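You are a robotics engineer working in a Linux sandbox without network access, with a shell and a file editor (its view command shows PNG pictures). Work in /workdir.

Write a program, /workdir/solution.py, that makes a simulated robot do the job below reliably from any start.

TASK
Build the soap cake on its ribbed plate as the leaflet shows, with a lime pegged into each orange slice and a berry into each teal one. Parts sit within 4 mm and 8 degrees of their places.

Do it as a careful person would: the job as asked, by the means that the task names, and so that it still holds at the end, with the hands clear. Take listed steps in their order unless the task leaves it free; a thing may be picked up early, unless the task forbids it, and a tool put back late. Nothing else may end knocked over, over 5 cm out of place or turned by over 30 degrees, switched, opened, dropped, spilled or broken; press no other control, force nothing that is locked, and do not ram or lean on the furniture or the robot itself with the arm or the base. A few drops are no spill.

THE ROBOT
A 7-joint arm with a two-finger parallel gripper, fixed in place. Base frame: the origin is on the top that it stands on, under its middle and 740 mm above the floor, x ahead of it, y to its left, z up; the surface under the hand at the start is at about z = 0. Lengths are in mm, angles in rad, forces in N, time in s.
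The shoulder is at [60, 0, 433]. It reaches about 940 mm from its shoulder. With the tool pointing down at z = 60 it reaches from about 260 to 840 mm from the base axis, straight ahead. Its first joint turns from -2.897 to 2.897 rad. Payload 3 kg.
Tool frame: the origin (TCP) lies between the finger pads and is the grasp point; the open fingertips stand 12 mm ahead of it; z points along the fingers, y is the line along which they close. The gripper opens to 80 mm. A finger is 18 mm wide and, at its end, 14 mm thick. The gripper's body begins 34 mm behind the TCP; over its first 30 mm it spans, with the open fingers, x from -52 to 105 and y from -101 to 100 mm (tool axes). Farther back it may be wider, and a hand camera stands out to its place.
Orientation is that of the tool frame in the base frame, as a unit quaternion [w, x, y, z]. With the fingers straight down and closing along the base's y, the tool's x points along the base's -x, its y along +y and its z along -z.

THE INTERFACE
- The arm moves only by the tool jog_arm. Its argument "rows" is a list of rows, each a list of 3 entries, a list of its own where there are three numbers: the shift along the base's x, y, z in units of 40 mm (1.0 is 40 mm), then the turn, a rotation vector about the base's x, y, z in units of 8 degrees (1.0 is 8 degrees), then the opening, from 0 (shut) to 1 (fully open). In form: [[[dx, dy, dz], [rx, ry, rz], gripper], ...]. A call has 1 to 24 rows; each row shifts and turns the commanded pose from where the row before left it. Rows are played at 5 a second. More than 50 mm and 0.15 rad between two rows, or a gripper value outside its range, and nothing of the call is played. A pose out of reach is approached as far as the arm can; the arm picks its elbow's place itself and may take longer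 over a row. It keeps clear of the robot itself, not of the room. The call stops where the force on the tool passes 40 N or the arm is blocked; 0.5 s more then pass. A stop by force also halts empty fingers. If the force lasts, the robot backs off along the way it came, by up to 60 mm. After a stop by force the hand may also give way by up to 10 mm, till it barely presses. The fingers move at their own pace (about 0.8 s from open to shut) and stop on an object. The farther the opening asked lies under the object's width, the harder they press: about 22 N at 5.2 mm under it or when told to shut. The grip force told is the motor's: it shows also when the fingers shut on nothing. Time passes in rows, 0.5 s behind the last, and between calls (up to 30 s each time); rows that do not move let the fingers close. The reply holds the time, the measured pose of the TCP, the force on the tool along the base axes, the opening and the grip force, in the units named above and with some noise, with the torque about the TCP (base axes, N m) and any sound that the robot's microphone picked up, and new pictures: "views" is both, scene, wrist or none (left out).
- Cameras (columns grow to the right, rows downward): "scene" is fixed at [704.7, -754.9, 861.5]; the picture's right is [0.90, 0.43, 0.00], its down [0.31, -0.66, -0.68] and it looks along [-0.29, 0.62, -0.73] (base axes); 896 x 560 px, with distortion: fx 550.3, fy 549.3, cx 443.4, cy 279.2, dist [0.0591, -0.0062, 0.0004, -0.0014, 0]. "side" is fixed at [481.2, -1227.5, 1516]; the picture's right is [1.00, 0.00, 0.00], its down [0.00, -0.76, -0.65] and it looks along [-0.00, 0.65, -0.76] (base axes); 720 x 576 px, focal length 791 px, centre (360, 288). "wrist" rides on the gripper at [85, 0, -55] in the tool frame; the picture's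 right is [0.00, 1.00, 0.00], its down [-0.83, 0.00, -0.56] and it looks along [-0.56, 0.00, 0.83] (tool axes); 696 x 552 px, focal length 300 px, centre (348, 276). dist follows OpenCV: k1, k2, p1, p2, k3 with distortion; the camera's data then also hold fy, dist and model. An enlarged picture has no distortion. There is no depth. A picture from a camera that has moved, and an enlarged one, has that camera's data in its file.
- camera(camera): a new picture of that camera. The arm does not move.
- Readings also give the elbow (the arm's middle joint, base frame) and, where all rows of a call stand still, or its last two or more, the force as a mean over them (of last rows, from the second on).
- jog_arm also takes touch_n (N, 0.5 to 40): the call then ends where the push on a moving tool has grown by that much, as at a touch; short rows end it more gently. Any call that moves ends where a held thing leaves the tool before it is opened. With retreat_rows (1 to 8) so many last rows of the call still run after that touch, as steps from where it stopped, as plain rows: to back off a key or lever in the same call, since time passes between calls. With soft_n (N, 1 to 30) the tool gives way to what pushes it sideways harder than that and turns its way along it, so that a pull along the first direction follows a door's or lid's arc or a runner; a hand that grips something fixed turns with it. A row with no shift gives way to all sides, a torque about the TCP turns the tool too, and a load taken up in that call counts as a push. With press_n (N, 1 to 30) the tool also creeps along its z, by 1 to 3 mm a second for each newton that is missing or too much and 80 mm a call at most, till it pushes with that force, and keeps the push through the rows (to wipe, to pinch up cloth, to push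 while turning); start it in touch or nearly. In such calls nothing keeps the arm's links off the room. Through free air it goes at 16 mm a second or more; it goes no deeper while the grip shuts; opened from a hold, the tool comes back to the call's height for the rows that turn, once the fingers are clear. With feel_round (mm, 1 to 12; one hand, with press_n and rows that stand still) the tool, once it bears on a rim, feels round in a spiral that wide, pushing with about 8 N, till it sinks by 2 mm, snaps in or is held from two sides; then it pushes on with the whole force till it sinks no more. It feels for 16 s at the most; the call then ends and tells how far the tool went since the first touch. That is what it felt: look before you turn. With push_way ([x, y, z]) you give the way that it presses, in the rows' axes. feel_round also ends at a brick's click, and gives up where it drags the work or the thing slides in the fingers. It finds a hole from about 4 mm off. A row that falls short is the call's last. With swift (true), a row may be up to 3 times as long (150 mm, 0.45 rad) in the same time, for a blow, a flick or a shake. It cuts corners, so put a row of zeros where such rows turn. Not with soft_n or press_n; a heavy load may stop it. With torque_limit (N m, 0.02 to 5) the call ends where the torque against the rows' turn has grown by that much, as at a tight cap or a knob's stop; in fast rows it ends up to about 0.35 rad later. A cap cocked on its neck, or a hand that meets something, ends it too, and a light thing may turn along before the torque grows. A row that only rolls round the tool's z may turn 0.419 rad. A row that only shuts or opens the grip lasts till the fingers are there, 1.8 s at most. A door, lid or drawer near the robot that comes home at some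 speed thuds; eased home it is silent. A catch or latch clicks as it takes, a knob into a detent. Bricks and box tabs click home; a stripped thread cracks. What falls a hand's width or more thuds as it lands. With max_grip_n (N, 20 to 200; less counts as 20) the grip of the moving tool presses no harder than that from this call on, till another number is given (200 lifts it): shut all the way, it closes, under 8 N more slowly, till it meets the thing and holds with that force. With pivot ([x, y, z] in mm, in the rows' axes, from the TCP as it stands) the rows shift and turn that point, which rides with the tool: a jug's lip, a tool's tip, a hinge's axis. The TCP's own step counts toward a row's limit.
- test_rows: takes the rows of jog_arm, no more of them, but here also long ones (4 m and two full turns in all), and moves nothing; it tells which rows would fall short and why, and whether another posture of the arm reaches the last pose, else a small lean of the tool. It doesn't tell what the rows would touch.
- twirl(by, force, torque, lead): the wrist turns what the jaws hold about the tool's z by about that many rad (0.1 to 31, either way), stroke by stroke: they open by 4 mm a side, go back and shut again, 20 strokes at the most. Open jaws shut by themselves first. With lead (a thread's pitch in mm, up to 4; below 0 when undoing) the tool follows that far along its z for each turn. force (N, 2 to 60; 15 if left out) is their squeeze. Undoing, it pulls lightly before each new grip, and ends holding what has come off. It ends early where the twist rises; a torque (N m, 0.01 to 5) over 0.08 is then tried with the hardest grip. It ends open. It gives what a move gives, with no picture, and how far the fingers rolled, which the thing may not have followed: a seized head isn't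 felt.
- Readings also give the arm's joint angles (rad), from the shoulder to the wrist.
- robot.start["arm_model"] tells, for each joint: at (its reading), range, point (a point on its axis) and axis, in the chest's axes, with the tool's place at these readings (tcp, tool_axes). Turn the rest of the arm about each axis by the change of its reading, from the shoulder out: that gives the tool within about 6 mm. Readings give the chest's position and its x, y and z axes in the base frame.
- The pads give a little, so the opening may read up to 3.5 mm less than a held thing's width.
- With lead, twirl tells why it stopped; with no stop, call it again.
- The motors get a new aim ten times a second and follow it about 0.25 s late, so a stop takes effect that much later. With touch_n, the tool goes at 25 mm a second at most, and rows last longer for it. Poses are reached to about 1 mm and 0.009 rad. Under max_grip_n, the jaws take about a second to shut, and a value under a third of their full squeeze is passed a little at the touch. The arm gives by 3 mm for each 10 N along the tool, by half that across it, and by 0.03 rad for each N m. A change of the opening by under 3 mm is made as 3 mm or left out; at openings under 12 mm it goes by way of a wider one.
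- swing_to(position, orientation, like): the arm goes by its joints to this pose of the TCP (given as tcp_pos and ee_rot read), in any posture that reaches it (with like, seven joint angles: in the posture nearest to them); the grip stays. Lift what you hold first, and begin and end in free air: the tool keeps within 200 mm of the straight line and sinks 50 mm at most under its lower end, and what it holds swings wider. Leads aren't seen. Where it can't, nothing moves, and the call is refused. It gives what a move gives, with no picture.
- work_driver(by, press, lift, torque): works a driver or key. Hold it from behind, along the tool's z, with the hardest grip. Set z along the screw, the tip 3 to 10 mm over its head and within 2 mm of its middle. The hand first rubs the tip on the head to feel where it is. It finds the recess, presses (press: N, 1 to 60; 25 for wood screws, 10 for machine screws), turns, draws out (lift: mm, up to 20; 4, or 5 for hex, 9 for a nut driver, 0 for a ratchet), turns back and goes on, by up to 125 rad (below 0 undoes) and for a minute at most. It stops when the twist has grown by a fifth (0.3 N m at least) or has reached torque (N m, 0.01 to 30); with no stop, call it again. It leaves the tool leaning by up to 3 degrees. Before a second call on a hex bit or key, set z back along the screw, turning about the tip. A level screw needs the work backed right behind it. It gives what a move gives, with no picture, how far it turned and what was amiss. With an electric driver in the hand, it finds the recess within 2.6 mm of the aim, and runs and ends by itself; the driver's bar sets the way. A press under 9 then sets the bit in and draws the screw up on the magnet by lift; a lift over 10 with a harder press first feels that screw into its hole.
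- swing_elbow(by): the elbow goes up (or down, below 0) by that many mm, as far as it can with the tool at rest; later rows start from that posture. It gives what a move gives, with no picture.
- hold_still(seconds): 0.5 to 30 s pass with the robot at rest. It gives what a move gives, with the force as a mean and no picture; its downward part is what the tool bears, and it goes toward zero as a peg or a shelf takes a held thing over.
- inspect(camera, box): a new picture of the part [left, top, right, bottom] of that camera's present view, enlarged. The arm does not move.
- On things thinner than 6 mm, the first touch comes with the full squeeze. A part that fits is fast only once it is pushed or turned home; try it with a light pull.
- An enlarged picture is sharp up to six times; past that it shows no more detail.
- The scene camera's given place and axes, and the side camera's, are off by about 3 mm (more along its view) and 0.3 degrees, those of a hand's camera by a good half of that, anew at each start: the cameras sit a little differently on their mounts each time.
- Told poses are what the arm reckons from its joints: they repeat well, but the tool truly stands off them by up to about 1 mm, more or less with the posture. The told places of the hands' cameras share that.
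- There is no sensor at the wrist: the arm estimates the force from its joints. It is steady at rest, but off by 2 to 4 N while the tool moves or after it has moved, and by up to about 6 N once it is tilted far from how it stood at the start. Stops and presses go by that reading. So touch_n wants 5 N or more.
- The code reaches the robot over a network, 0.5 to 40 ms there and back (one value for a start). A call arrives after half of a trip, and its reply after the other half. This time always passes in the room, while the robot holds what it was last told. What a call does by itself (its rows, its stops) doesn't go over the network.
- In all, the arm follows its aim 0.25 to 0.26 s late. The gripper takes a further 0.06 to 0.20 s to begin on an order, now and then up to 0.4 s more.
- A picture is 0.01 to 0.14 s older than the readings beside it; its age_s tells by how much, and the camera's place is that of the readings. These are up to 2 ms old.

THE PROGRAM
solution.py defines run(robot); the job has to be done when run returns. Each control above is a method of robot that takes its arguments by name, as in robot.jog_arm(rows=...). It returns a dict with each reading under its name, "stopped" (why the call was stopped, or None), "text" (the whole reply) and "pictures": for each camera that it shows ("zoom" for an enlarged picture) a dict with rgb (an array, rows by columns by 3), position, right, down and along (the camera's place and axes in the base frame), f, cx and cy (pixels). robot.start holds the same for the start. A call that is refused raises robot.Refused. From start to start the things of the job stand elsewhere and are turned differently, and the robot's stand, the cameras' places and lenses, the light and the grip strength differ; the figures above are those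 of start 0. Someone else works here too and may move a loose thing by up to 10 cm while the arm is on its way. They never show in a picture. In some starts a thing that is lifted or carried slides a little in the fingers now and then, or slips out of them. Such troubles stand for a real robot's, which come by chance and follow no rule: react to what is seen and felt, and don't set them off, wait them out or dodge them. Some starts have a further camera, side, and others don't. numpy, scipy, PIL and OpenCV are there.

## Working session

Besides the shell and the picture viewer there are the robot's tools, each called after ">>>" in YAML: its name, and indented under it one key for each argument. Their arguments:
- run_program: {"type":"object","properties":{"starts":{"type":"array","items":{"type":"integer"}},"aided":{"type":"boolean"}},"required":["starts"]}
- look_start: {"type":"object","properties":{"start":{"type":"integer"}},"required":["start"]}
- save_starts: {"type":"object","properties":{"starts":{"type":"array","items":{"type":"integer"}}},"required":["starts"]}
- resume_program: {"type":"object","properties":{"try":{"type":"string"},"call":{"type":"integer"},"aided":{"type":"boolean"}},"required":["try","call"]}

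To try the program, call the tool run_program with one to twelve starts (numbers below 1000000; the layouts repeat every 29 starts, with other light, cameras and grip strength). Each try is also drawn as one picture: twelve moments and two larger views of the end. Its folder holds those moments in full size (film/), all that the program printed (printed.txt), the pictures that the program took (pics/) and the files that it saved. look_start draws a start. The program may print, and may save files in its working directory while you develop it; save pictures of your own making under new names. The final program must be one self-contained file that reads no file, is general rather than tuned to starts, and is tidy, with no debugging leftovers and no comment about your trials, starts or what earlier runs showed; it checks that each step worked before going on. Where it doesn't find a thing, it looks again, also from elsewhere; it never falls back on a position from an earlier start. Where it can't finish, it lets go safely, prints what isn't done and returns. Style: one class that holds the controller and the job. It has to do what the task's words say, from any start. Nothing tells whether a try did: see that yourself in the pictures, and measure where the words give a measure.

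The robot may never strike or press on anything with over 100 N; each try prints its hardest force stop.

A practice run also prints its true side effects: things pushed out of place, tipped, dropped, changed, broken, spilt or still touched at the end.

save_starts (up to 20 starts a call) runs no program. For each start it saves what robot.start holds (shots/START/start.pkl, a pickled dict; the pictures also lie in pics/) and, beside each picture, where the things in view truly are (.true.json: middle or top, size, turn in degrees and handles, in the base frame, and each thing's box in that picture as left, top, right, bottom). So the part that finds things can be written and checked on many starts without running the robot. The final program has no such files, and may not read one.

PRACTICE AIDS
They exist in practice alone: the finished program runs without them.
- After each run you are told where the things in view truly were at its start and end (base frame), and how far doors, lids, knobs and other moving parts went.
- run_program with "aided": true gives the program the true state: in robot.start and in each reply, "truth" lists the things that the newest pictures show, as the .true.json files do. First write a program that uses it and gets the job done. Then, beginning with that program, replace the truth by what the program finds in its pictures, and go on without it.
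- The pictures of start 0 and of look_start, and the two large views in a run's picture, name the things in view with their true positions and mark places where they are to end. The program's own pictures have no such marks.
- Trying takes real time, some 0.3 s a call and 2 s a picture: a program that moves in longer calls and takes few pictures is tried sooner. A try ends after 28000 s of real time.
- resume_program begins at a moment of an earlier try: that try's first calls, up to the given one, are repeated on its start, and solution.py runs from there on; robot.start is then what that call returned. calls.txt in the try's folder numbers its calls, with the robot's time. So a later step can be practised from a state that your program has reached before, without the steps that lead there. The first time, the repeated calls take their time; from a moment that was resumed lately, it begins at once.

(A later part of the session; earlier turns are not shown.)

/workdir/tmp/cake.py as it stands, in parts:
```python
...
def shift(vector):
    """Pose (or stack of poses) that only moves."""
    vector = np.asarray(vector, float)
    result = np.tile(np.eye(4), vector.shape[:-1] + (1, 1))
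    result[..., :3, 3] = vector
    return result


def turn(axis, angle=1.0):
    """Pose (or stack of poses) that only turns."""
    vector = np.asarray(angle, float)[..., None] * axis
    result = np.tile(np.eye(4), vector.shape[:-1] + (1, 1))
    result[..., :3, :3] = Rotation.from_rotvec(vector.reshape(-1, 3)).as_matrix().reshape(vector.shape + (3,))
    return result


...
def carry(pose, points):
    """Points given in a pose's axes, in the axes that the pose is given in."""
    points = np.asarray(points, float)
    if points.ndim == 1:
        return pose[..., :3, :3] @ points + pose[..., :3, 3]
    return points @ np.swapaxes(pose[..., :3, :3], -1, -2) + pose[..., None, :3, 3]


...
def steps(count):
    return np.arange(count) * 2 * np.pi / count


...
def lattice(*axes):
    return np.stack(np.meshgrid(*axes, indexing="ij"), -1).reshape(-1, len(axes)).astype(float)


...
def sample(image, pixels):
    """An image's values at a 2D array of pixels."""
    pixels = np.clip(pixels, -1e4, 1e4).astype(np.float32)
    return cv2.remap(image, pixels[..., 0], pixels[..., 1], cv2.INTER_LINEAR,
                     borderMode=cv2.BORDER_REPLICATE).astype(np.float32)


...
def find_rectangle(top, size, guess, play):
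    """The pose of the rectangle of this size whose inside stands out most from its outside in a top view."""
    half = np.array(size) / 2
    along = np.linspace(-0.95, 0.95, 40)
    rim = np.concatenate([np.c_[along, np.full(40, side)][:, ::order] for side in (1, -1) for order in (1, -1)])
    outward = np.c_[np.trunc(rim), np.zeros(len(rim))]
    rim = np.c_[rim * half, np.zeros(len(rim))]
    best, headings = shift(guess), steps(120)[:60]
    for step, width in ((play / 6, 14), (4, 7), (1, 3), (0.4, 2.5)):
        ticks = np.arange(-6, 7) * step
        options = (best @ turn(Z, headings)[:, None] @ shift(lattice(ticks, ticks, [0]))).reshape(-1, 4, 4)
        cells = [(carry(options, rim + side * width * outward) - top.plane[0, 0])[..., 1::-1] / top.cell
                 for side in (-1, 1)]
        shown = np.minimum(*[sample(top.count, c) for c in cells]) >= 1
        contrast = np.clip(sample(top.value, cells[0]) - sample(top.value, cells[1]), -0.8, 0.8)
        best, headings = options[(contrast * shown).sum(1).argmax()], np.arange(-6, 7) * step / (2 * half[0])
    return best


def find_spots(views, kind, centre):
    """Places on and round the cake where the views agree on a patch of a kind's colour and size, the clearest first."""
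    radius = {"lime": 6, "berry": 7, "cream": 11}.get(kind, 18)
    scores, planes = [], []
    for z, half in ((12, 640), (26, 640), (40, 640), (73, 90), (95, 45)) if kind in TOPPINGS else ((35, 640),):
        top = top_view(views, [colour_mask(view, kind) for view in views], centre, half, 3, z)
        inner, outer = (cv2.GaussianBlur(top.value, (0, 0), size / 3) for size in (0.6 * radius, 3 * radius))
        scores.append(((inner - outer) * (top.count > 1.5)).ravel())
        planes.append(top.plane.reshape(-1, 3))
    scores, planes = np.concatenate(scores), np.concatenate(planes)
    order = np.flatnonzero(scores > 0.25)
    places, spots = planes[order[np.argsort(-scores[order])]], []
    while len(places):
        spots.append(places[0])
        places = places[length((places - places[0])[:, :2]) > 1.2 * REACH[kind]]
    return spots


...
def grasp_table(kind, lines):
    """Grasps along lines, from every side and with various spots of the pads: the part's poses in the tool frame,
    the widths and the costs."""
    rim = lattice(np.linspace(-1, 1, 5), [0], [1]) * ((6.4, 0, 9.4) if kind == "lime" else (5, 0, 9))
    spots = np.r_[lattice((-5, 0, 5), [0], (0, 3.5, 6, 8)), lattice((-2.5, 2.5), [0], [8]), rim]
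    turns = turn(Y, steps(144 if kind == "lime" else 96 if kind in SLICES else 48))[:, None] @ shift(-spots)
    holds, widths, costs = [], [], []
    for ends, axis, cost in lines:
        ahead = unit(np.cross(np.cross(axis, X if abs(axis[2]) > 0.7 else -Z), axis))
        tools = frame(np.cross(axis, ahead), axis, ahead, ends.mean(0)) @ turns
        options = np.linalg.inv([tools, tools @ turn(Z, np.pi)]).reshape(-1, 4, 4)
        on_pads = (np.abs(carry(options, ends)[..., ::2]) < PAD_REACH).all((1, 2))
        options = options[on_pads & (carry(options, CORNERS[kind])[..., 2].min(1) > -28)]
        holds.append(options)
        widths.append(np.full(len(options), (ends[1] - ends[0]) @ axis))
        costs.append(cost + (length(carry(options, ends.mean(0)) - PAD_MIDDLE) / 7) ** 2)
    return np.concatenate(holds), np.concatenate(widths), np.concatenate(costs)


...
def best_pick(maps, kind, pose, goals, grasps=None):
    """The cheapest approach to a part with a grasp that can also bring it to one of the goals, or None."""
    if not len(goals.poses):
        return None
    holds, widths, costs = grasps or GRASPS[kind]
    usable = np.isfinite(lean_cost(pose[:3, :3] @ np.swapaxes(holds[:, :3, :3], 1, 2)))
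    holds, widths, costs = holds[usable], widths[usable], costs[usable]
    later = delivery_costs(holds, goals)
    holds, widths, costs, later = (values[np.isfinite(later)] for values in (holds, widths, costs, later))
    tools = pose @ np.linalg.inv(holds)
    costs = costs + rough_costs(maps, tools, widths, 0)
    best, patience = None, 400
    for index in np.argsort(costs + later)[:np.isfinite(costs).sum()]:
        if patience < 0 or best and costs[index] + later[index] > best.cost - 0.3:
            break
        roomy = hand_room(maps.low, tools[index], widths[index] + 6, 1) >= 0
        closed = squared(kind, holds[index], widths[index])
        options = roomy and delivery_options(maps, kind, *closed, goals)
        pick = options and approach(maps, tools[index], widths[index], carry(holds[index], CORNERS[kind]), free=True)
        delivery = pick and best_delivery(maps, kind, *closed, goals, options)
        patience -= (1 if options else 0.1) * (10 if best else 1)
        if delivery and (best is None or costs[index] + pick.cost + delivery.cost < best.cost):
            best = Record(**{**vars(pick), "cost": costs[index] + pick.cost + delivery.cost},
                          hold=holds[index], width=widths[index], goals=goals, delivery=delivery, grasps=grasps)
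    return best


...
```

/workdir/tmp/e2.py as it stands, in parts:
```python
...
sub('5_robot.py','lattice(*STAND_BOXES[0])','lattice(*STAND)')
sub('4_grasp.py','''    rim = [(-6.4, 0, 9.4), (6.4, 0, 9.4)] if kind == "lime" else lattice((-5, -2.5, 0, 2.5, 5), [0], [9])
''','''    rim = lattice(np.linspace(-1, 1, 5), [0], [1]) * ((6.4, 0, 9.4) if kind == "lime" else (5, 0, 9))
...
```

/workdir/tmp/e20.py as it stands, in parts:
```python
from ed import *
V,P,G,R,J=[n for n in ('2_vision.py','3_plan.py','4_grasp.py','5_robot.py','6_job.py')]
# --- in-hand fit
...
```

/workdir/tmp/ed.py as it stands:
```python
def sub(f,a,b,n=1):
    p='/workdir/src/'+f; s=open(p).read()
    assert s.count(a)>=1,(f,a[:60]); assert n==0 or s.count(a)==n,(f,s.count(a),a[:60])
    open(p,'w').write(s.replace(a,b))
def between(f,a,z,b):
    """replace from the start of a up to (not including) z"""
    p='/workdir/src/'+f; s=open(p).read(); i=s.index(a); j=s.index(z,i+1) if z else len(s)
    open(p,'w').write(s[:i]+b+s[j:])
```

```bash
cd /workdir; cp -r src src_044; cat tmp/ends.py; python - <<'EOF'
import sys; sys.path.insert(0,'tmp')
from ed import *
between('2_vision.py','''    best, headings = shift(guess), steps(120)[:60]''','''def find_spots''','''
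    def contrast(options):
        inner, outer = ((carry(options, rim + side * width * outward) - top.plane[0, 0])[..., 1::-1] / top.cell
                        for side in (-1, 1))
        shown = np.minimum(sample(top.count, inner), sample(top.count, outer)) >= 1
        return (np.clip(sample(top.value, inner) - sample(top.value, outer), -0.8, 0.8) * shown).sum(1)

    best, headings = shift(guess), steps(120)[:60]
    for step, width in ((play / 6, 14), (4, 7), (1, 3), (0.4, 2.5)):
        ticks = np.arange(-6, 7) * step
        options = best @ turn(Z, headings)[:, None] @ shift(lattice(ticks, ticks, [0]))
        best = options.reshape(-1, 4, 4)[np.argmax([contrast(row) for row in options])]
        headings = np.arange(-6, 7) * step / (2 * half[0])
    return best


''')
sub('4_grasp.py','        holds.append(options)\n','        holds.append(options.astype(np.float32))\n')
sub('4_grasp.py','holds, widths, costs = holds[usable], widths[usable], costs[usable]','holds, widths, costs = holds[usable].astype(float), widths[usable], costs[usable]')
EOF
cat tmp/ed.py; sh tmp/build.sh; sed -n '/^def find_rectangle/,/^def find_spots/p' tmp/cake.py; cat >> tmp/mem.py <<'EOF'
print(m)
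EOF
python tmp/mem.py; python tmp/lint.py
```

```text
"""ends.py RUN starts... : the final wrist views side by side"""
import sys
from PIL import Image,ImageDraw
ss=sys.argv[2:]; c=min(len(ss),4 if len(ss)>6 else 3); w=1440//c if len(ss)>2 else 600
W=Image.new('RGB',(c*w,w*((len(ss)+c-1)//c)))
for k,s in enumerate(ss):
    i=Image.open(f'/workdir/runs/{sys.argv[1]}_start{s}/film.png').convert('RGB').crop((850,670,1070,890)).resize((w,w),Image.LANCZOS); ImageDraw.Draw(i).text((5,5),s,fill=(255,255,255)); W.paste(i,(k%c*w,k//c*w))
W.save('/workdir/tmp/m0.png')
def sub(f,a,b,n=1):
    p='/workdir/src/'+f; s=open(p).read()
    assert s.count(a)>=1,(f,a[:60]); assert n==0 or s.count(a)==n,(f,s.count(a),a[:60])
    open(p,'w').write(s.replace(a,b))
def between(f,a,z,b):
    """replace from the start of a up to (not including) z"""
    p='/workdir/src/'+f; s=open(p).read(); i=s.index(a); j=s.index(z,i+1) if z else len(s)
    open(p,'w').write(s[:i]+b+s[j:])
def find_rectangle(top, size, guess, play):
    """The pose of the rectangle of this size whose inside stands out most from its outside in a top view."""
    half = np.array(size) / 2
    along = np.linspace(-0.95, 0.95, 40)
    rim = np.concatenate([np.c_[along, np.full(40, side)][:, ::order] for side in (1, -1) for order in (1, -1)])
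    outward = np.c_[np.trunc(rim), np.zeros(len(rim))]
    rim = np.c_[rim * half, np.zeros(len(rim))]

    def contrast(options):
        inner, outer = ((carry(options, rim + side * width * outward) - top.plane[0, 0])[..., 1::-1] / top.cell
                        for side in (-1, 1))
        shown = np.minimum(sample(top.count, inner), sample(top.count, outer)) >= 1
        return (np.clip(sample(top.value, inner) - sample(top.value, outer), -0.8, 0.8) * shown).sum(1)

    best, headings = shift(guess), steps(120)[:60]
    for step, width in ((play / 6, 14), (4, 7), (1, 3), (0.4, 2.5)):
        ticks = np.arange(-6, 7) * step
        options = best @ turn(Z, headings)[:, None] @ shift(lattice(ticks, ticks, [0]))
        best = options.reshape(-1, 4, 4)[np.argmax([contrast(row) for row in options])]
        headings = np.arange(-6, 7) * step / (2 * half[0])
    return best


def find_spots(views, kind, centre):
start peak 12 now 12 anon 4
libs peak 89 now 89 anon 41
cake peak 181 now 162 anon 112
{'orange': (55508, 3), 'teal': (55508, 3), 'core': (16580, 1), 'lime': (236550, 14), 'berry': (78432, 4), 'cream': (18240, 1)} 12
find_plate peak 213 now 166 anon 112
calibrate peak 193 now 193 anon 136
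top peak 230 now 230 anon 174
rect peak 230 now 230 anon 174
leaflet peak 274 now 226 anon 167
spots peak 240 now 240 anon 180
[[  0.71048196  -0.70371541   0.         496.4948069 ]
 [  0.70371541   0.71048196   0.          51.44236244]
 [  0.           0.           1.           0.        ]
 [  0.           0.           0.           1.        ]]
unused ['run', '__init__']
1842 lines
```

```bash
cd /workdir; python tmp/ends.py 044 205 206 207 208 209 210 211 213 214 215 216
```

```text
(no output)
```

View /workdir/tmp/m0.png

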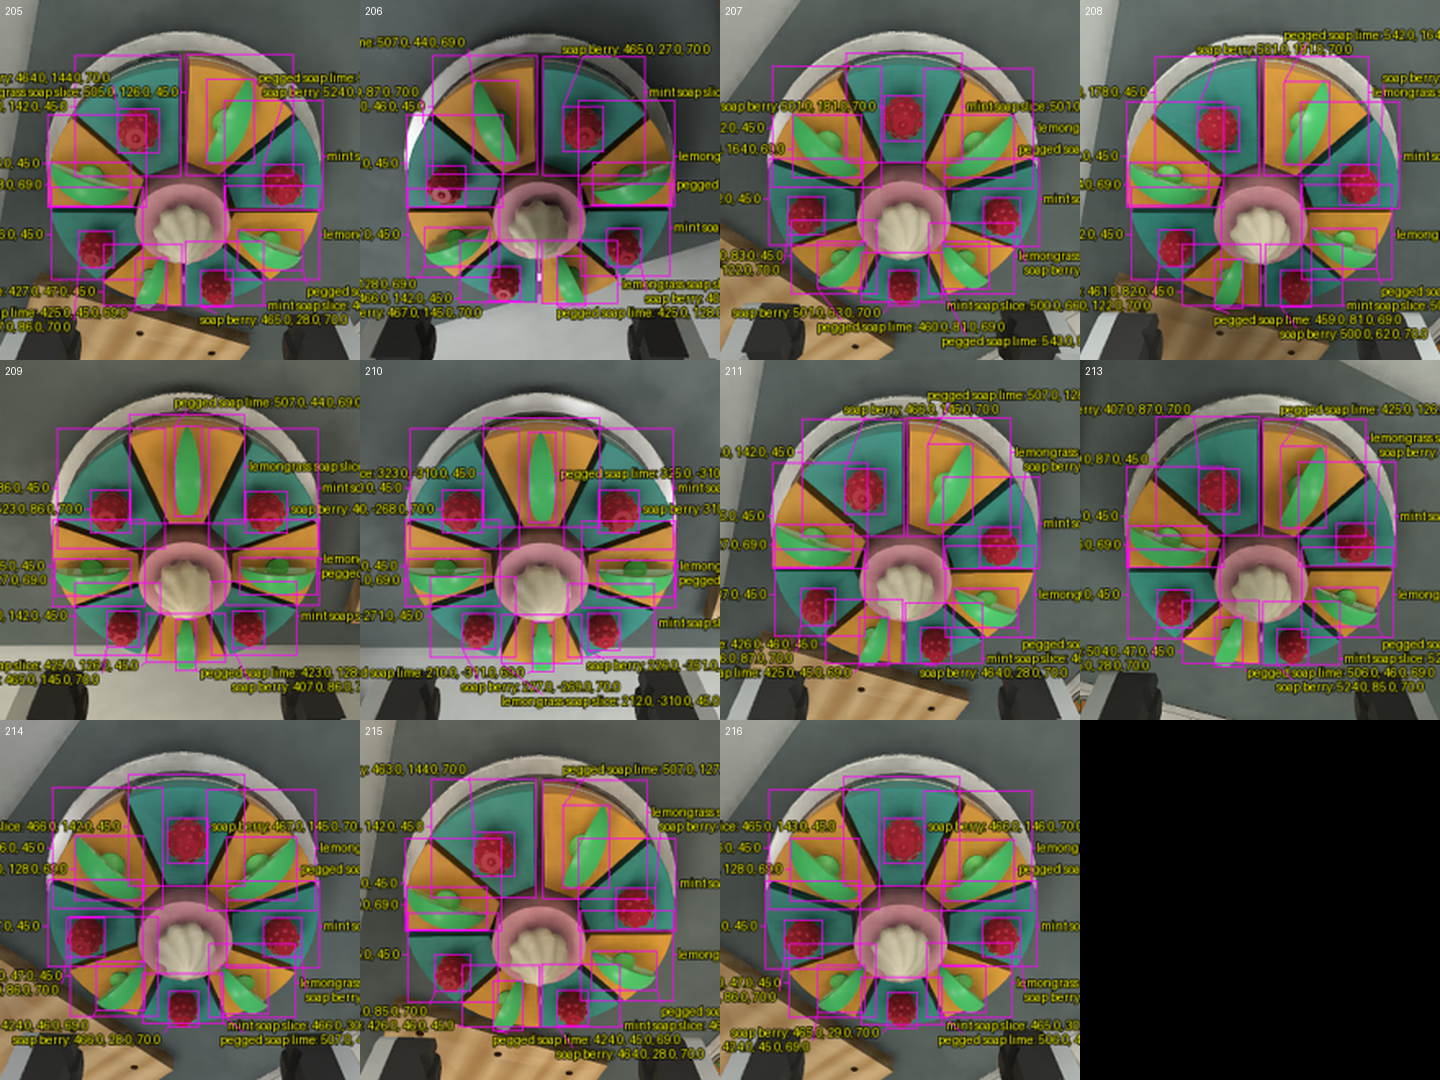

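>>> run_program:
  starts: [217,218,219,220,221,222,223,224,225,226,227,228]

```text
start 217: the program ran to its end; ended at 878 s after 713 calls; force stops 0; side effects: none; picture: runs/045_start217/film.png
truly, at the start (base frame, mm): lemongrass soap slice middle [624.0, 304.0, 29.0], turned -141.0 degrees; pegged soap lime middle [196.0, -121.0, 25.0], turned 77.0 degrees; mint soap slice middle [671.0, 406.0, 29.0], turned -62.0 degrees; soap berry middle [344.0, 163.0, 17.0], turned 126.0 degrees; lemongrass soap slice middle [768.0, 152.0, 29.0], turned 23.0 degrees; pegged soap lime middle [260.0, 102.0, 16.0], turned 40.0 degrees; mint soap slice middle [390.0, 302.0, 20.0], turned 47.0 degrees; soap berry middle [549.0, -110.0, 26.0], turned -76.0 degrees; lemongrass soap slice middle [730.0, 309.0, 29.0], turned 135.0 degrees; pegged soap lime middle [473.0, -144.0, 25.0], turned 113.0 degrees; mint soap slice middle [638.0, 44.0, 29.0], turned -15.0 degrees; soap berry middle [395.0, -217.0, 26.0], turned 88.0 degrees; lemongrass soap slice middle [603.0, 182.0, 29.0], turned 135.0 degrees; pegged soap lime middle [516.0, -51.0, 25.0], turned 25.0 degrees; mint soap slice middle [667.0, 246.0, 29.0], turned 135.0 degrees; soap berry middle [463.0, -94.0, 26.0], turned 59.0 degrees
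truly, at the end (base frame, mm): lemongrass soap slice middle [504.0, 47.0, 45.0], turned -45.0 degrees; pegged soap lime middle [425.0, 128.0, 69.0], turned 45.0 degrees; mint soap slice middle [465.0, 31.0, 45.0], turned -90.0 degrees; soap berry middle [464.0, 144.0, 70.0], turned -147.0 degrees; lemongrass soap slice middle [505.0, 126.0, 45.0], turned 45.0 degrees; pegged soap lime middle [507.0, 45.0, 69.0], turned 45.0 degrees; mint soap slice middle [409.0, 87.0, 45.0], turned -180.0 degrees; soap berry middle [524.0, 86.0, 70.0], turned -34.0 degrees; lemongrass soap slice middle [427.0, 126.0, 45.0], turned 135.0 degrees; pegged soap lime middle [426.0, 46.0, 69.0], turned -45.0 degrees; mint soap slice middle [522.0, 86.0, 45.0], turned 0.0 degrees; soap berry middle [464.0, 28.0, 70.0], turned 91.0 degrees; lemongrass soap slice middle [427.0, 47.0, 45.0], turned -135.0 degrees; pegged soap lime middle [507.0, 129.0, 69.0], turned 134.0 degrees; mint soap slice middle [464.0, 143.0, 45.0], turned 90.0 degrees; soap berry middle [406.0, 87.0, 70.0], turned 42.0 degrees
345MB 706s 1 setbacks; The cake is complete.

start 218: the program ran to its end; ended at 976 s after 775 calls; force stops 0; side effects: none; picture: runs/045_start218/film.png
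truly, at the start (base frame, mm): lemongrass soap slice middle [486.0, 403.0, 20.0], turned -26.0 degrees; pegged soap lime middle [322.0, 152.0, 16.0], turned -37.0 degrees; mint soap slice middle [421.0, 253.0, 24.0], turned 3.0 degrees; soap berry middle [235.0, 61.0, 17.0], turned 129.0 degrees; lemongrass soap slice middle [810.0, 121.0, 29.0], turned -131.0 degrees; pegged soap lime middle [280.0, 83.0, 16.0], turned 73.0 degrees; mint soap slice middle [627.0, 369.0, 29.0], turned -132.0 degrees; soap berry middle [464.0, -22.0, 18.0], turned -62.0 degrees; lemongrass soap slice middle [730.0, 309.0, 29.0], turned 135.0 degrees; pegged soap lime middle [564.0, -51.0, 25.0], turned 103.0 degrees; mint soap slice middle [673.0, 75.0, 29.0], turned 113.0 degrees; soap berry middle [269.0, -202.0, 26.0], turned -46.0 degrees; lemongrass soap slice middle [603.0, 182.0, 29.0], turned 135.0 degrees; pegged soap lime middle [517.0, -115.0, 25.0], turned -156.0 degrees; mint soap slice middle [667.0, 246.0, 29.0], turned 135.0 degrees; soap berry middle [450.0, -175.0, 26.0], turned 55.0 degrees
truly, at the end (base frame, mm): lemongrass soap slice middle [504.0, 47.0, 45.0], turned -45.0 degrees; pegged soap lime middle [506.0, 45.0, 69.0], turned -135.0 degrees; mint soap slice middle [464.0, 30.0, 45.0], turned -90.0 degrees; soap berry middle [464.0, 27.0, 70.0], turned -140.0 degrees; lemongrass soap slice middle [426.0, 126.0, 45.0], turned 135.0 degrees; pegged soap lime middle [425.0, 128.0, 69.0], turned 44.0 degrees; mint soap slice middle [521.0, 87.0, 45.0], turned 0.0 degrees; soap berry middle [523.0, 87.0, 70.0], turned -125.0 degrees; lemongrass soap slice middle [505.0, 126.0, 45.0], turned 46.0 degrees; pegged soap lime middle [506.0, 128.0, 69.0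], turned -46.0 degrees; mint soap slice middle [410.0, 86.0, 45.0], turned -180.0 degrees; soap berry middle [407.0, 86.0, 70.0], turned 20.0 degrees; lemongrass soap slice middle [425.0, 46.0, 45.0], turned -135.0 degrees; pegged soap lime middle [422.0, 45.0, 69.0], turned -45.0 degrees; mint soap slice middle [464.0, 142.0, 45.0], turned 90.0 degrees; soap berry middle [464.0, 145.0, 70.0], turned 127.0 degrees
359MB 789s 3 setbacks; The cake is complete.

start 219: the program ran to its end; ended at 809 s after 647 calls; force stops 0; side effects: none; picture: runs/045_start219/film.png
truly, at the start (base frame, mm): lemongrass soap slice middle [549.0, 394.0, 20.0], turned 15.0 degrees; pegged soap lime middle [395.0, 205.0, 16.0], turned 177.0 degrees; mint soap slice middle [460.0, 329.0, 20.0], turned -30.0 degrees; soap berry middle [279.0, 63.0, 26.0], turned 102.0 degrees; lemongrass soap slice middle [750.0, 153.0, 29.0], turned 127.0 degrees; pegged soap lime middle [194.0, -40.0, 25.0], turned -20.0 degrees; mint soap slice middle [706.0, 467.0, 26.0], turned -30.0 degrees; soap berry middle [527.0, -79.0, 26.0], turned -144.0 degrees; lemongrass soap slice middle [733.0, 287.0, 29.0], turned 124.0 degrees; pegged soap lime middle [327.0, -88.0, 29.0], turned -135.0 degrees; mint soap slice middle [662.0, 94.0, 29.0], turned -150.0 degrees; soap berry middle [303.0, -224.0, 26.0], turned -55.0 degrees; lemongrass soap slice middle [594.0, 204.0, 29.0], turned 55.0 degrees; pegged soap lime middle [595.0, 6.0, 25.0], turned 167.0 degrees; mint soap slice middle [667.0, 246.0, 29.0], turned 135.0 degrees; soap berry middle [435.0, -195.0, 26.0], turned -123.0 degrees
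truly, at the end (base frame, mm): lemongrass soap slice middle [504.0, 47.0, 45.0], turned -45.0 degrees; pegged soap lime middle [424.0, 46.0, 69.0], turned 134.0 degrees; mint soap slice middle [521.0, 87.0, 45.0], turned 0.0 degrees; soap berry middle [279.0, 63.0, 26.0], turned 102.0 degrees; lemongrass soap slice middle [425.0, 125.0, 45.0], turned 135.0 degrees; pegged soap lime middle [175.0, -57.0, 16.0], turned -136.0 degrees; mint soap slice middle [410.0, 86.0, 45.0], turned -180.0 degrees; soap berry middle [527.0, -79.0, 26.0], turned -144.0 degrees; lemongrass soap slice middle [505.0, 126.0, 45.0], turned 46.0 degrees; pegged soap lime middle [506.0, 45.0, 69.0], turned -135.0 degrees; mint soap slice middle [465.0, 30.0, 45.0], turned -90.0 degrees; soap berry middle [303.0, -224.0, 26.0], turned -55.0 degrees; lemongrass soap slice middle [425.0, 47.0, 45.0], turned -136.0 degrees; pegged soap lime middle [508.0, 128.0, 69.0], turned 135.0 degrees; mint soap slice middle [465.0, 143.0, 45.0], turned 90.0 degrees; soap berry middle [435.0, -195.0, 26.0], turned -123.0 degrees
348MB 673s 6 setbacks; CUT

start 220: the program ran to its end; ended at 1101 s after 931 calls; force stops 0; side effects: none; picture: runs/045_start220/film.png
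truly, at the start (base frame, mm): lemongrass soap slice middle [168.0, 364.0, 29.0], turned 23.0 degrees; pegged soap lime middle [179.0, -117.0, 25.0], turned 37.0 degrees; mint soap slice middle [84.0, 537.0, 20.0], turned -138.0 degrees; soap berry middle [235.0, 64.0, 26.0], turned 116.0 degrees; lemongrass soap slice middle [389.0, 445.0, 29.0], turned -180.0 degrees; pegged soap lime middle [284.0, -149.0, 25.0], turned -83.0 degrees; mint soap slice middle [277.0, 563.0, 29.0], turned -126.0 degrees; soap berry middle [410.0, 284.0, 26.0], turned -85.0 degrees; lemongrass soap slice middle [488.0, 448.0, 29.0], turned -172.0 degrees; pegged soap lime middle [345.0, 77.0, 16.0], turned 1.0 degrees; mint soap slice middle [437.0, 361.0, 29.0], turned -150.0 degrees; soap berry middle [354.0, -162.0, 26.0], turned 89.0 degrees; lemongrass soap slice middle [297.0, 355.0, 29.0], turned -180.0 degrees; pegged soap lime middle [452.0, 112.0, 25.0], turned -99.0 degrees; mint soap slice middle [306.0, 462.0, 29.0], turned 140.0 degrees; soap berry middle [423.0, 204.0, 26.0], turned 119.0 degrees
truly, at the end (base frame, mm): lemongrass soap slice middle [213.0, 190.0, 45.0], turned 180.0 degrees; pegged soap lime middle [211.0, 190.0, 69.0], turned 90.0 degrees; mint soap slice middle [229.0, 150.0, 45.0], turned -135.0 degrees; soap berry middle [227.0, 148.0, 70.0], turned 53.0 degrees; lemongrass soap slice middle [325.0, 190.0, 45.0], turned 0.0 degrees; pegged soap lime middle [269.0, 132.0, 69.0], turned 0.0 degrees; mint soap slice middle [308.0, 229.0, 45.0], turned 45.0 degrees; soap berry middle [310.0, 230.0, 70.0], turned -95.0 degrees; lemongrass soap slice middle [268.0, 244.0, 45.0], turned 90.0 degrees; pegged soap lime middle [328.0, 190.0, 69.0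], turned 89.0 degrees; mint soap slice middle [229.0, 230.0, 45.0], turned 135.0 degrees; soap berry middle [227.0, 232.0, 70.0], turned 103.0 degrees; lemongrass soap slice middle [269.0, 134.0, 45.0], turned -90.0 degrees; pegged soap lime middle [268.0, 247.0, 69.0], turned 0.0 degrees; mint soap slice middle [308.0, 150.0, 45.0], turned -45.0 degrees; soap berry middle [310.0, 148.0, 70.0], turned 144.0 degrees
359MB 909s 2 setbacks; The cake is complete.

start 221: the program ran to its end; ended at 1211 s after 949 calls; force stops 0; side effects: none; picture: runs/045_start221/film.png
truly, at the start (base frame, mm): lemongrass soap slice middle [680.0, 487.0, 24.0], turned -151.0 degrees; pegged soap lime middle [269.0, 117.0, 16.0], turned 103.0 degrees; mint soap slice middle [592.0, 286.0, 29.0], turned 19.0 degrees; soap berry middle [183.0, -149.0, 26.0], turned 116.0 degrees; lemongrass soap slice middle [824.0, 170.0, 29.0], turned -43.0 degrees; pegged soap lime middle [157.0, -124.0, 25.0], turned 130.0 degrees; mint soap slice middle [784.0, 399.0, 24.0], turned -79.0 degrees; soap berry middle [489.0, -139.0, 26.0], turned 139.0 degrees; lemongrass soap slice middle [730.0, 309.0, 29.0], turned 135.0 degrees; pegged soap lime middle [404.0, -31.0, 25.0], turned -153.0 degrees; mint soap slice middle [708.0, 92.0, 29.0], turned 154.0 degrees; soap berry middle [424.0, -226.0, 26.0], turned 28.0 degrees; lemongrass soap slice middle [631.0, 147.0, 29.0], turned -22.0 degrees; pegged soap lime middle [455.0, -159.0, 16.0], turned 93.0 degrees; mint soap slice middle [666.0, 246.0, 29.0], turned 135.0 degrees; soap berry middle [620.0, -40.0, 26.0], turned -98.0 degrees
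truly, at the end (base frame, mm): lemongrass soap slice middle [506.0, 47.0, 45.0], turned -45.0 degrees; pegged soap lime middle [508.0, 46.0, 69.0], turned 47.0 degrees; mint soap slice middle [522.0, 86.0, 45.0], turned 0.0 degrees; soap berry middle [407.0, 87.0, 70.0], turned 169.0 degrees; lemongrass soap slice middle [425.0, 126.0, 45.0], turned 136.0 degrees; pegged soap lime middle [423.0, 128.0, 69.0], turned 45.0 degrees; mint soap slice middle [466.0, 142.0, 45.0], turned 90.0 degrees; soap berry middle [466.0, 145.0, 70.0], turned -109.0 degrees; lemongrass soap slice middle [504.0, 126.0, 45.0], turned 45.0 degrees; pegged soap lime middle [424.0, 46.0, 69.0], turned -45.0 degrees; mint soap slice middle [410.0, 86.0, 45.0], turned -180.0 degrees; soap berry middle [464.0, 28.0, 70.0], turned 3.0 degrees; lemongrass soap slice middle [426.0, 47.0, 45.0], turned -135.0 degrees; pegged soap lime middle [507.0, 128.0, 69.0], turned 134.0 degrees; mint soap slice middle [465.0, 31.0, 45.0], turned -90.0 degrees; soap berry middle [524.0, 86.0, 70.0], turned -63.0 degrees
373MB 956s 3 setbacks; The cake is complete.

start 222: the program ran to its end; ended at 1166 s after 888 calls; force stops 0; side effects: none; picture: runs/045_start222/film.png
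truly, at the start (base frame, mm): lemongrass soap slice middle [538.0, 247.0, 29.0], turned 135.0 degrees; pegged soap lime middle [371.0, 172.0, 16.0], turned -62.0 degrees; mint soap slice middle [528.0, 378.0, 20.0], turned 130.0 degrees; soap berry middle [270.0, 78.0, 17.0], turned 100.0 degrees; lemongrass soap slice middle [876.0, 188.0, 29.0], turned 169.0 degrees; pegged soap lime middle [209.0, -186.0, 25.0], turned -19.0 degrees; mint soap slice middle [449.0, 470.0, 20.0], turned -54.0 degrees; soap berry middle [489.0, -130.0, 26.0], turned 147.0 degrees; lemongrass soap slice middle [768.0, 347.0, 29.0], turned -57.0 degrees; pegged soap lime middle [472.0, -77.0, 16.0], turned 140.0 degrees; mint soap slice middle [609.0, 2.0, 29.0], turned -171.0 degrees; soap berry middle [274.0, -236.0, 26.0], turned 139.0 degrees; lemongrass soap slice middle [603.0, 182.0, 29.0], turned 135.0 degrees; pegged soap lime middle [537.0, -67.0, 25.0], turned -171.0 degrees; mint soap slice middle [667.0, 246.0, 29.0], turned 135.0 degrees; soap berry middle [429.0, -175.0, 26.0], turned 137.0 degrees
truly, at the end (base frame, mm): lemongrass soap slice middle [425.0, 46.0, 45.0], turned -134.0 degrees; pegged soap lime middle [371.0, 172.0, 16.0], turned -62.0 degrees; mint soap slice middle [528.0, 378.0, 20.0], turned 130.0 degrees; soap berry middle [270.0, 78.0, 17.0], turned 100.0 degrees; lemongrass soap slice middle [615.0, 201.0, 36.0], turned 9.0 degrees; pegged soap lime middle [209.0, -186.0, 25.0], turned -19.0 degrees; mint soap slice middle [449.0, 470.0, 20.0], turned -54.0 degrees; soap berry middle [489.0, -130.0, 26.0], turned 147.0 degrees; lemongrass soap slice middle [425.0, 125.0, 45.0], turned 135.0 degrees; pegged soap lime middle [601.0, 317.0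, 16.0], turned -151.0 degrees; mint soap slice middle [609.0, 2.0, 29.0], turned -171.0 degrees; soap berry middle [274.0, -236.0, 26.0], turned 139.0 degrees; lemongrass soap slice middle [505.0, 126.0, 45.0], turned 46.0 degrees; pegged soap lime middle [537.0, -67.0, 25.0], turned -171.0 degrees; mint soap slice middle [540.0, 255.0, 29.0], turned 135.0 degrees; soap berry middle [429.0, -175.0, 26.0], turned 137.0 degrees
374MB 924s 2 setbacks; Not done: orange, teal, teal, teal, teal, core, lime, lime, lime, lime, berry, berry, berry, berry, cream

start 223: the program ran to its end; ended at 1033 s after 810 calls; force stops 0; side effects: none; picture: runs/045_start223/film.png
truly, at the start (base frame, mm): lemongrass soap slice middle [312.0, 223.0, 20.0], turned -100.0 degrees; pegged soap lime middle [235.0, 6.0, 25.0], turned -101.0 degrees; mint soap slice middle [585.0, 334.0, 29.0], turned -141.0 degrees; soap berry middle [287.0, 90.0, 17.0], turned -178.0 degrees; lemongrass soap slice middle [805.0, 158.0, 29.0], turned 75.0 degrees; pegged soap lime middle [161.0, -130.0, 25.0], turned -131.0 degrees; mint soap slice middle [683.0, 480.0, 26.0], turned 31.0 degrees; soap berry middle [550.0, -99.0, 26.0], turned -28.0 degrees; lemongrass soap slice middle [887.0, 211.0, 29.0], turned 170.0 degrees; pegged soap lime middle [327.0, -88.0, 29.0], turned -135.0 degrees; mint soap slice middle [705.0, 79.0, 29.0], turned -67.0 degrees; soap berry middle [256.0, -174.0, 26.0], turned 33.0 degrees; lemongrass soap slice middle [586.0, 201.0, 29.0], turned -33.0 degrees; pegged soap lime middle [494.0, -85.0, 25.0], turned -146.0 degrees; mint soap slice middle [667.0, 246.0, 29.0], turned 135.0 degrees; soap berry middle [635.0, -23.0, 26.0],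 turned -33.0 degrees
truly, at the end (base frame, mm): lemongrass soap slice middle [425.0, 126.0, 45.0], turned 135.0 degrees; pegged soap lime middle [506.0, 45.0, 69.0], turned -135.0 degrees; mint soap slice middle [464.0, 30.0, 45.0], turned -91.0 degrees; soap berry middle [465.0, 28.0, 70.0], turned -127.0 degrees; lemongrass soap slice middle [505.0, 47.0, 45.0], turned -45.0 degrees; pegged soap lime middle [422.0, 128.0, 69.0], turned -135.0 degrees; mint soap slice middle [465.0, 142.0, 45.0], turned 90.0 degrees; soap berry middle [465.0, 145.0, 70.0], turned 38.0 degrees; lemongrass soap slice middle [504.0, 125.0, 45.0], turned 45.0 degrees; pegged soap lime middle [424.0, 44.0, 69.0], turned -45.0 degrees; mint soap slice middle [521.0, 85.0, 45.0], turned 0.0 degrees; soap berry middle [408.0, 85.0, 70.0], turned 49.0 degrees; lemongrass soap slice middle [425.0, 46.0, 45.0], turned -136.0 degrees; pegged soap lime middle [506.0, 126.0, 69.0], turned -45.0 degrees; mint soap slice middle [410.0, 86.0, 45.0], turned -180.0 degrees; soap berry middle [524.0, 86.0, 70.0], turned 4.0 degrees
403MB 859s 0 setbacks; The cake is complete.

start 224: the program ran to its end; ended at 1150 s after 892 calls; force stops 0; side effects: none; picture: runs/045_start224/film.png
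truly, at the start (base frame, mm): lemongrass soap slice middle [346.0, 239.0, 20.0], turned 48.0 degrees; pegged soap lime middle [167.0, -37.0, 16.0], turned 78.0 degrees; mint soap slice middle [456.0, 446.0, 20.0], turned -50.0 degrees; soap berry middle [293.0, 148.0, 17.0], turned -37.0 degrees; lemongrass soap slice middle [754.0, 177.0, 29.0], turned 146.0 degrees; pegged soap lime middle [246.0, 62.0, 8.0], turned 155.0 degrees; mint soap slice middle [601.0, 284.0, 29.0], turned 151.0 degrees; soap berry middle [501.0, -67.0, 26.0], turned -9.0 degrees; lemongrass soap slice middle [840.0, 333.0, 25.0], turned 171.0 degrees; pegged soap lime middle [506.0, -144.0, 25.0], turned 97.0 degrees; mint soap slice middle [605.0, -18.0, 29.0], turned 32.0 degrees; soap berry middle [385.0, -211.0, 26.0], turned 114.0 degrees; lemongrass soap slice middle [645.0, 157.0, 29.0], turned 49.0 degrees; pegged soap lime middle [473.0, -131.0, 16.0], turned -68.0 degrees; mint soap slice middle [667.0, 246.0, 29.0], turned 135.0 degrees; soap berry middle [404.0, -3.0, 26.0], turned -96.0 degrees
truly, at the end (base frame, mm): lemongrass soap slice middle [505.0, 47.0, 45.0], turned -45.0 degrees; pegged soap lime middle [425.0, 125.0, 69.0], turned -136.0 degrees; mint soap slice middle [465.0, 30.0, 45.0], turned -90.0 degrees; soap berry middle [407.0, 87.0, 70.0], turned -111.0 degrees; lemongrass soap slice middle [427.0, 124.0, 45.0], turned 135.0 degrees; pegged soap lime middle [424.0, 46.0, 69.0], turned 135.0 degrees; mint soap slice middle [410.0, 87.0, 45.0], turned -179.0 degrees; soap berry middle [466.0, 145.0, 70.0], turned 66.0 degrees; lemongrass soap slice middle [504.0, 125.0, 45.0], turned 45.0 degrees; pegged soap lime middle [507.0, 44.0, 69.0],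 turned -135.0 degrees; mint soap slice middle [520.0, 86.0, 45.0], turned 0.0 degrees; soap berry middle [465.0, 28.0, 70.0], turned 118.0 degrees; lemongrass soap slice middle [426.0, 47.0, 45.0], turned -135.0 degrees; pegged soap lime middle [506.0, 127.0, 69.0], turned 135.0 degrees; mint soap slice middle [465.0, 143.0, 45.0], turned 90.0 degrees; soap berry middle [523.0, 86.0, 70.0], turned -145.0 degrees
362MB 946s 0 setbacks; The cake is complete.

start 225: the program ran to its end; ended at 1186 s after 953 calls; force stops 0; side effects: none; picture: runs/045_start225/film.png
truly, at the start (base frame, mm): lemongrass soap slice middle [551.0, 233.0, 29.0], turned -42.0 degrees; pegged soap lime middle [356.0, 26.0, 16.0], turned -39.0 degrees; mint soap slice middle [732.0, 439.0, 25.0], turned -79.0 degrees; soap berry middle [199.0, -127.0, 26.0], turned 128.0 degrees; lemongrass soap slice middle [880.0, 240.0, 29.0], turned 152.0 degrees; pegged soap lime middle [214.0, 6.0, 14.0], turned -44.0 degrees; mint soap slice middle [605.0, 413.0, 27.0], turned -168.0 degrees; soap berry middle [486.0, -152.0, 26.0], turned 69.0 degrees; lemongrass soap slice middle [802.0, 154.0, 29.0], turned -44.0 degrees; pegged soap lime middle [327.0, -88.0, 29.0], turned -135.0 degrees; mint soap slice middle [697.0, 125.0, 29.0], turned 172.0 degrees; soap berry middle [378.0, -208.0, 26.0], turned -78.0 degrees; lemongrass soap slice middle [648.0, 219.0, 29.0], turned 49.0 degrees; pegged soap lime middle [430.0, -59.0, 25.0], turned 24.0 degrees; mint soap slice middle [718.0, 271.0, 29.0], turned 149.0 degrees; soap berry middle [505.0, -93.0, 26.0], turned -98.0 degrees
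truly, at the end (base frame, mm): lemongrass soap slice middle [425.0, 46.0, 45.0], turned -135.0 degrees; pegged soap lime middle [423.0, 44.0, 69.0], turned -45.0 degrees; mint soap slice middle [465.0, 142.0, 45.0], turned 90.0 degrees; soap berry middle [407.0, 86.0, 70.0], turned -152.0 degrees; lemongrass soap slice middle [504.0, 47.0, 45.0], turned -45.0 degrees; pegged soap lime middle [506.0, 126.0, 69.0], turned -45.0 degrees; mint soap slice middle [409.0, 85.0, 45.0], turned -179.0 degrees; soap berry middle [465.0, 143.0, 70.0], turned 136.0 degrees; lemongrass soap slice middle [425.0, 126.0, 45.0], turned 136.0 degrees; pegged soap lime middle [423.0, 127.0, 69.0], turned -135.0 degrees; mint soap slice middle [466.0, 30.0, 45.0], turned -90.0 degrees; soap berry middle [466.0, 27.0, 70.0], turned -35.0 degrees; lemongrass soap slice middle [503.0, 124.0, 45.0], turned 45.0 degrees; pegged soap lime middle [506.0, 44.0, 69.0], turned 45.0 degrees; mint soap slice middle [521.0, 86.0, 45.0], turned 0.0 degrees; soap berry middle [524.0, 85.0, 70.0], turned -106.0 degrees
360MB 959s 3 setbacks; The cake is complete.

start 226: the program ran to its end; ended at 1258 s after 965 calls; force stops 0; side effects: none; picture: runs/045_start226/film.png
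truly, at the start (base frame, mm): lemongrass soap slice middle [450.0, 277.0, 23.0], turned -140.0 degrees; pegged soap lime middle [235.0, 8.0, 25.0], turned -123.0 degrees; mint soap slice middle [375.0, 205.0, 23.0], turned -116.0 degrees; soap berry middle [228.0, 101.0, 9.0], turned 43.0 degrees; lemongrass soap slice middle [767.0, 216.0, 29.0], turned 135.0 degrees; pegged soap lime middle [236.0, -76.0, 25.0], turned -127.0 degrees; mint soap slice middle [592.0, 399.0, 26.0], turned 27.0 degrees; soap berry middle [641.0, -19.0, 26.0], turned -124.0 degrees; lemongrass soap slice middle [812.0, 397.0, 29.0], turned 12.0 degrees; pegged soap lime middle [532.0, -60.0, 25.0], turned -129.0 degrees; mint soap slice middle [703.0, 152.0, 29.0], turned 135.0 degrees; soap berry middle [322.0, -92.0, 30.0], turned -135.0 degrees; lemongrass soap slice middle [676.0, 254.0, 29.0], turned -97.0 degrees; pegged soap lime middle [440.0, 28.0, 16.0], turned 134.0 degrees; mint soap slice middle [823.0, 165.0, 29.0], turned 123.0 degrees; soap berry middle [488.0, -163.0, 26.0], turned 110.0 degrees
truly, at the end (base frame, mm): lemongrass soap slice middle [541.0, 83.0, 45.0], turned -45.0 degrees; pegged soap lime middle [459.0, 162.0, 69.0], turned -135.0 degrees; mint soap slice middle [500.0, 178.0, 45.0], turned 91.0 degrees; soap berry middle [500.0, 63.0, 70.0], turned 159.0 degrees; lemongrass soap slice middle [461.0, 161.0, 45.0], turned 135.0 degrees; pegged soap lime middle [542.0, 80.0, 69.0], turned -135.0 degrees; mint soap slice middle [500.0, 66.0, 45.0], turned -90.0 degrees; soap berry middle [559.0, 121.0, 70.0], turned -88.0 degrees; lemongrass soap slice middle [540.0, 161.0, 45.0], turned 45.0 degrees; pegged soap lime middle [459.0, 80.0,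 69.0], turned -45.0 degrees; mint soap slice middle [444.0, 122.0, 45.0], turned 180.0 degrees; soap berry middle [500.0, 181.0, 70.0], turned -26.0 degrees; lemongrass soap slice middle [460.0, 82.0, 45.0], turned -136.0 degrees; pegged soap lime middle [542.0, 163.0, 69.0], turned -45.0 degrees; mint soap slice middle [557.0, 121.0, 45.0], turned 0.0 degrees; soap berry middle [441.0, 121.0, 70.0], turned 135.0 degrees
370MB 991s 2 setbacks; The cake is complete.

start 227: the program ran to its end; ended at 1488 s after 1182 calls; force stops 0; side effects: none; picture: runs/045_start227/film.png
truly, at the start (base frame, mm): lemongrass soap slice middle [205.0, 355.0, 29.0], turned 180.0 degrees; pegged soap lime middle [166.0, -6.0, 25.0], turned 15.0 degrees; mint soap slice middle [175.0, 437.0, 29.0], turned 2.0 degrees; soap berry middle [177.0, -97.0, 26.0], turned 36.0 degrees; lemongrass soap slice middle [468.0, 531.0, 29.0], turned 2.0 degrees; pegged soap lime middle [257.0, -144.0, 25.0], turned -158.0 degrees; mint soap slice middle [172.0, 592.0, 29.0], turned -35.0 degrees; soap berry middle [442.0, 287.0, 26.0], turned 174.0 degrees; lemongrass soap slice middle [312.0, 488.0, 29.0], turned -6.0 degrees; pegged soap lime middle [391.0, 65.0, 25.0], turned 73.0 degrees; mint soap slice middle [432.0, 402.0, 29.0], turned -72.0 degrees; soap berry middle [456.0, -46.0, 26.0], turned -88.0 degrees; lemongrass soap slice middle [285.0, 347.0, 29.0], turned 57.0 degrees; pegged soap lime middle [423.0, 222.0, 25.0], turned -179.0 degrees; mint soap slice middle [316.0, 631.0, 24.0], turned -7.0 degrees; soap berry middle [443.0, -2.0, 26.0], turned 151.0 degrees
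truly, at the end (base frame, mm): lemongrass soap slice middle [213.0, 190.0, 45.0], turned 180.0 degrees; pegged soap lime middle [166.0, -6.0, 25.0], turned 15.0 degrees; mint soap slice middle [202.0, 546.0, 29.0], turned 0.0 degrees; soap berry middle [177.0, -97.0, 26.0], turned 35.0 degrees; lemongrass soap slice middle [324.0, 190.0, 45.0], turned 0.0 degrees; pegged soap lime middle [257.0, -144.0, 25.0], turned -158.0 degrees; mint soap slice middle [307.0, 151.0, 45.0], turned -45.0 degrees; soap berry middle [442.0, 287.0, 26.0], turned 174.0 degrees; lemongrass soap slice middle [267.0, 246.0, 45.0], turned 90.0 degrees; pegged soap lime middle [391.0, 65.0, 25.0], turned 73.0 degrees; mint soap slice middle [228.0, 230.0, 45.0], turned 135.0 degrees; soap berry middle [456.0, -46.0, 26.0], turned -88.0 degrees; lemongrass soap slice middle [268.0, 135.0, 45.0], turned -90.0 degrees; pegged soap lime middle [423.0, 222.0, 25.0], turned -179.0 degrees; mint soap slice middle [307.0, 230.0, 45.0], turned 44.0 degrees; soap berry middle [443.0, -2.0, 26.0], turned 150.0 degrees
366MB 1110s 4 setbacks; Not done: teal, core, lime, lime, lime, lime, berry, berry, berry, berry, cream

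start 228: the program ran to its end; ended at 959 s after 703 calls; force stops 0; side effects: none; picture: runs/045_start228/film.png
truly, at the start (base frame, mm): lemongrass soap slice middle [310.0, -485.0, 24.0], turned -42.0 degrees; pegged soap lime middle [-6.0, -187.0, 16.0], turned 150.0 degrees; mint soap slice middle [244.0, -644.0, 29.0], turned 57.0 degrees; soap berry middle [-42.0, -280.0, 26.0], turned -16.0 degrees; lemongrass soap slice middle [224.0, -815.0, 25.0], turned 138.0 degrees; pegged soap lime middle [93.0, -255.0, 16.0], turned 33.0 degrees; mint soap slice middle [447.0, -476.0, 20.0], turned -110.0 degrees; soap berry middle [-45.0, -587.0, 26.0], turned -8.0 degrees; lemongrass soap slice middle [100.0, -778.0, 29.0], turned 20.0 degrees; pegged soap lime middle [-125.0, -506.0, 25.0], turned -168.0 degrees; mint soap slice middle [47.0, -597.0, 29.0], turned 45.0 degrees; soap berry middle [-300.0, -188.0, 26.0], turned -104.0 degrees; lemongrass soap slice middle [111.0, -544.0, 29.0], turned -37.0 degrees; pegged soap lime middle [-247.0, -354.0, 25.0], turned -135.0 degrees; mint soap slice middle [175.0, -596.0, 29.0], turned 45.0 degrees; soap berry middle [-146.0, -382.0, 26.0], turned -10.0 degrees
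truly, at the end (base frame, mm): lemongrass soap slice middle [55.0, -356.0, 45.0], turned 46.0 degrees; pegged soap lime middle [-27.0, -353.0, 69.0], turned -135.0 degrees; mint soap slice middle [16.0, -339.0, 45.0], turned 90.0 degrees; soap berry middle [-42.0, -395.0, 70.0], turned -19.0 degrees; lemongrass soap slice middle [54.0, -433.0, 45.0], turned -45.0 degrees; pegged soap lime middle [56.0, -434.0, 69.0], turned 45.0 degrees; mint soap slice middle [-39.0, -395.0, 45.0], turned 180.0 degrees; soap berry middle [16.0, -453.0, 70.0], turned -112.0 degrees; lemongrass soap slice middle [-25.0, -355.0, 45.0], turned 135.0 degrees; pegged soap lime middle [-25.0, -436.0, 69.0], turned -45.0 degrees; mint soap slice middle [72.0, -395.0, 45.0], turned 1.0 degrees; soap berry middle [74.0, -395.0, 70.0], turned -6.0 degrees; lemongrass soap slice middle [-23.0, -434.0, 45.0], turned -135.0 degrees; pegged soap lime middle [56.0, -354.0, 69.0], turned -45.0 degrees; mint soap slice middle [17.0, -451.0, 45.0], turned -90.0 degrees; soap berry middle [16.0, -337.0, 70.0], turned 25.0 degrees
342MB 861s 0 setbacks; The cake is complete.
```

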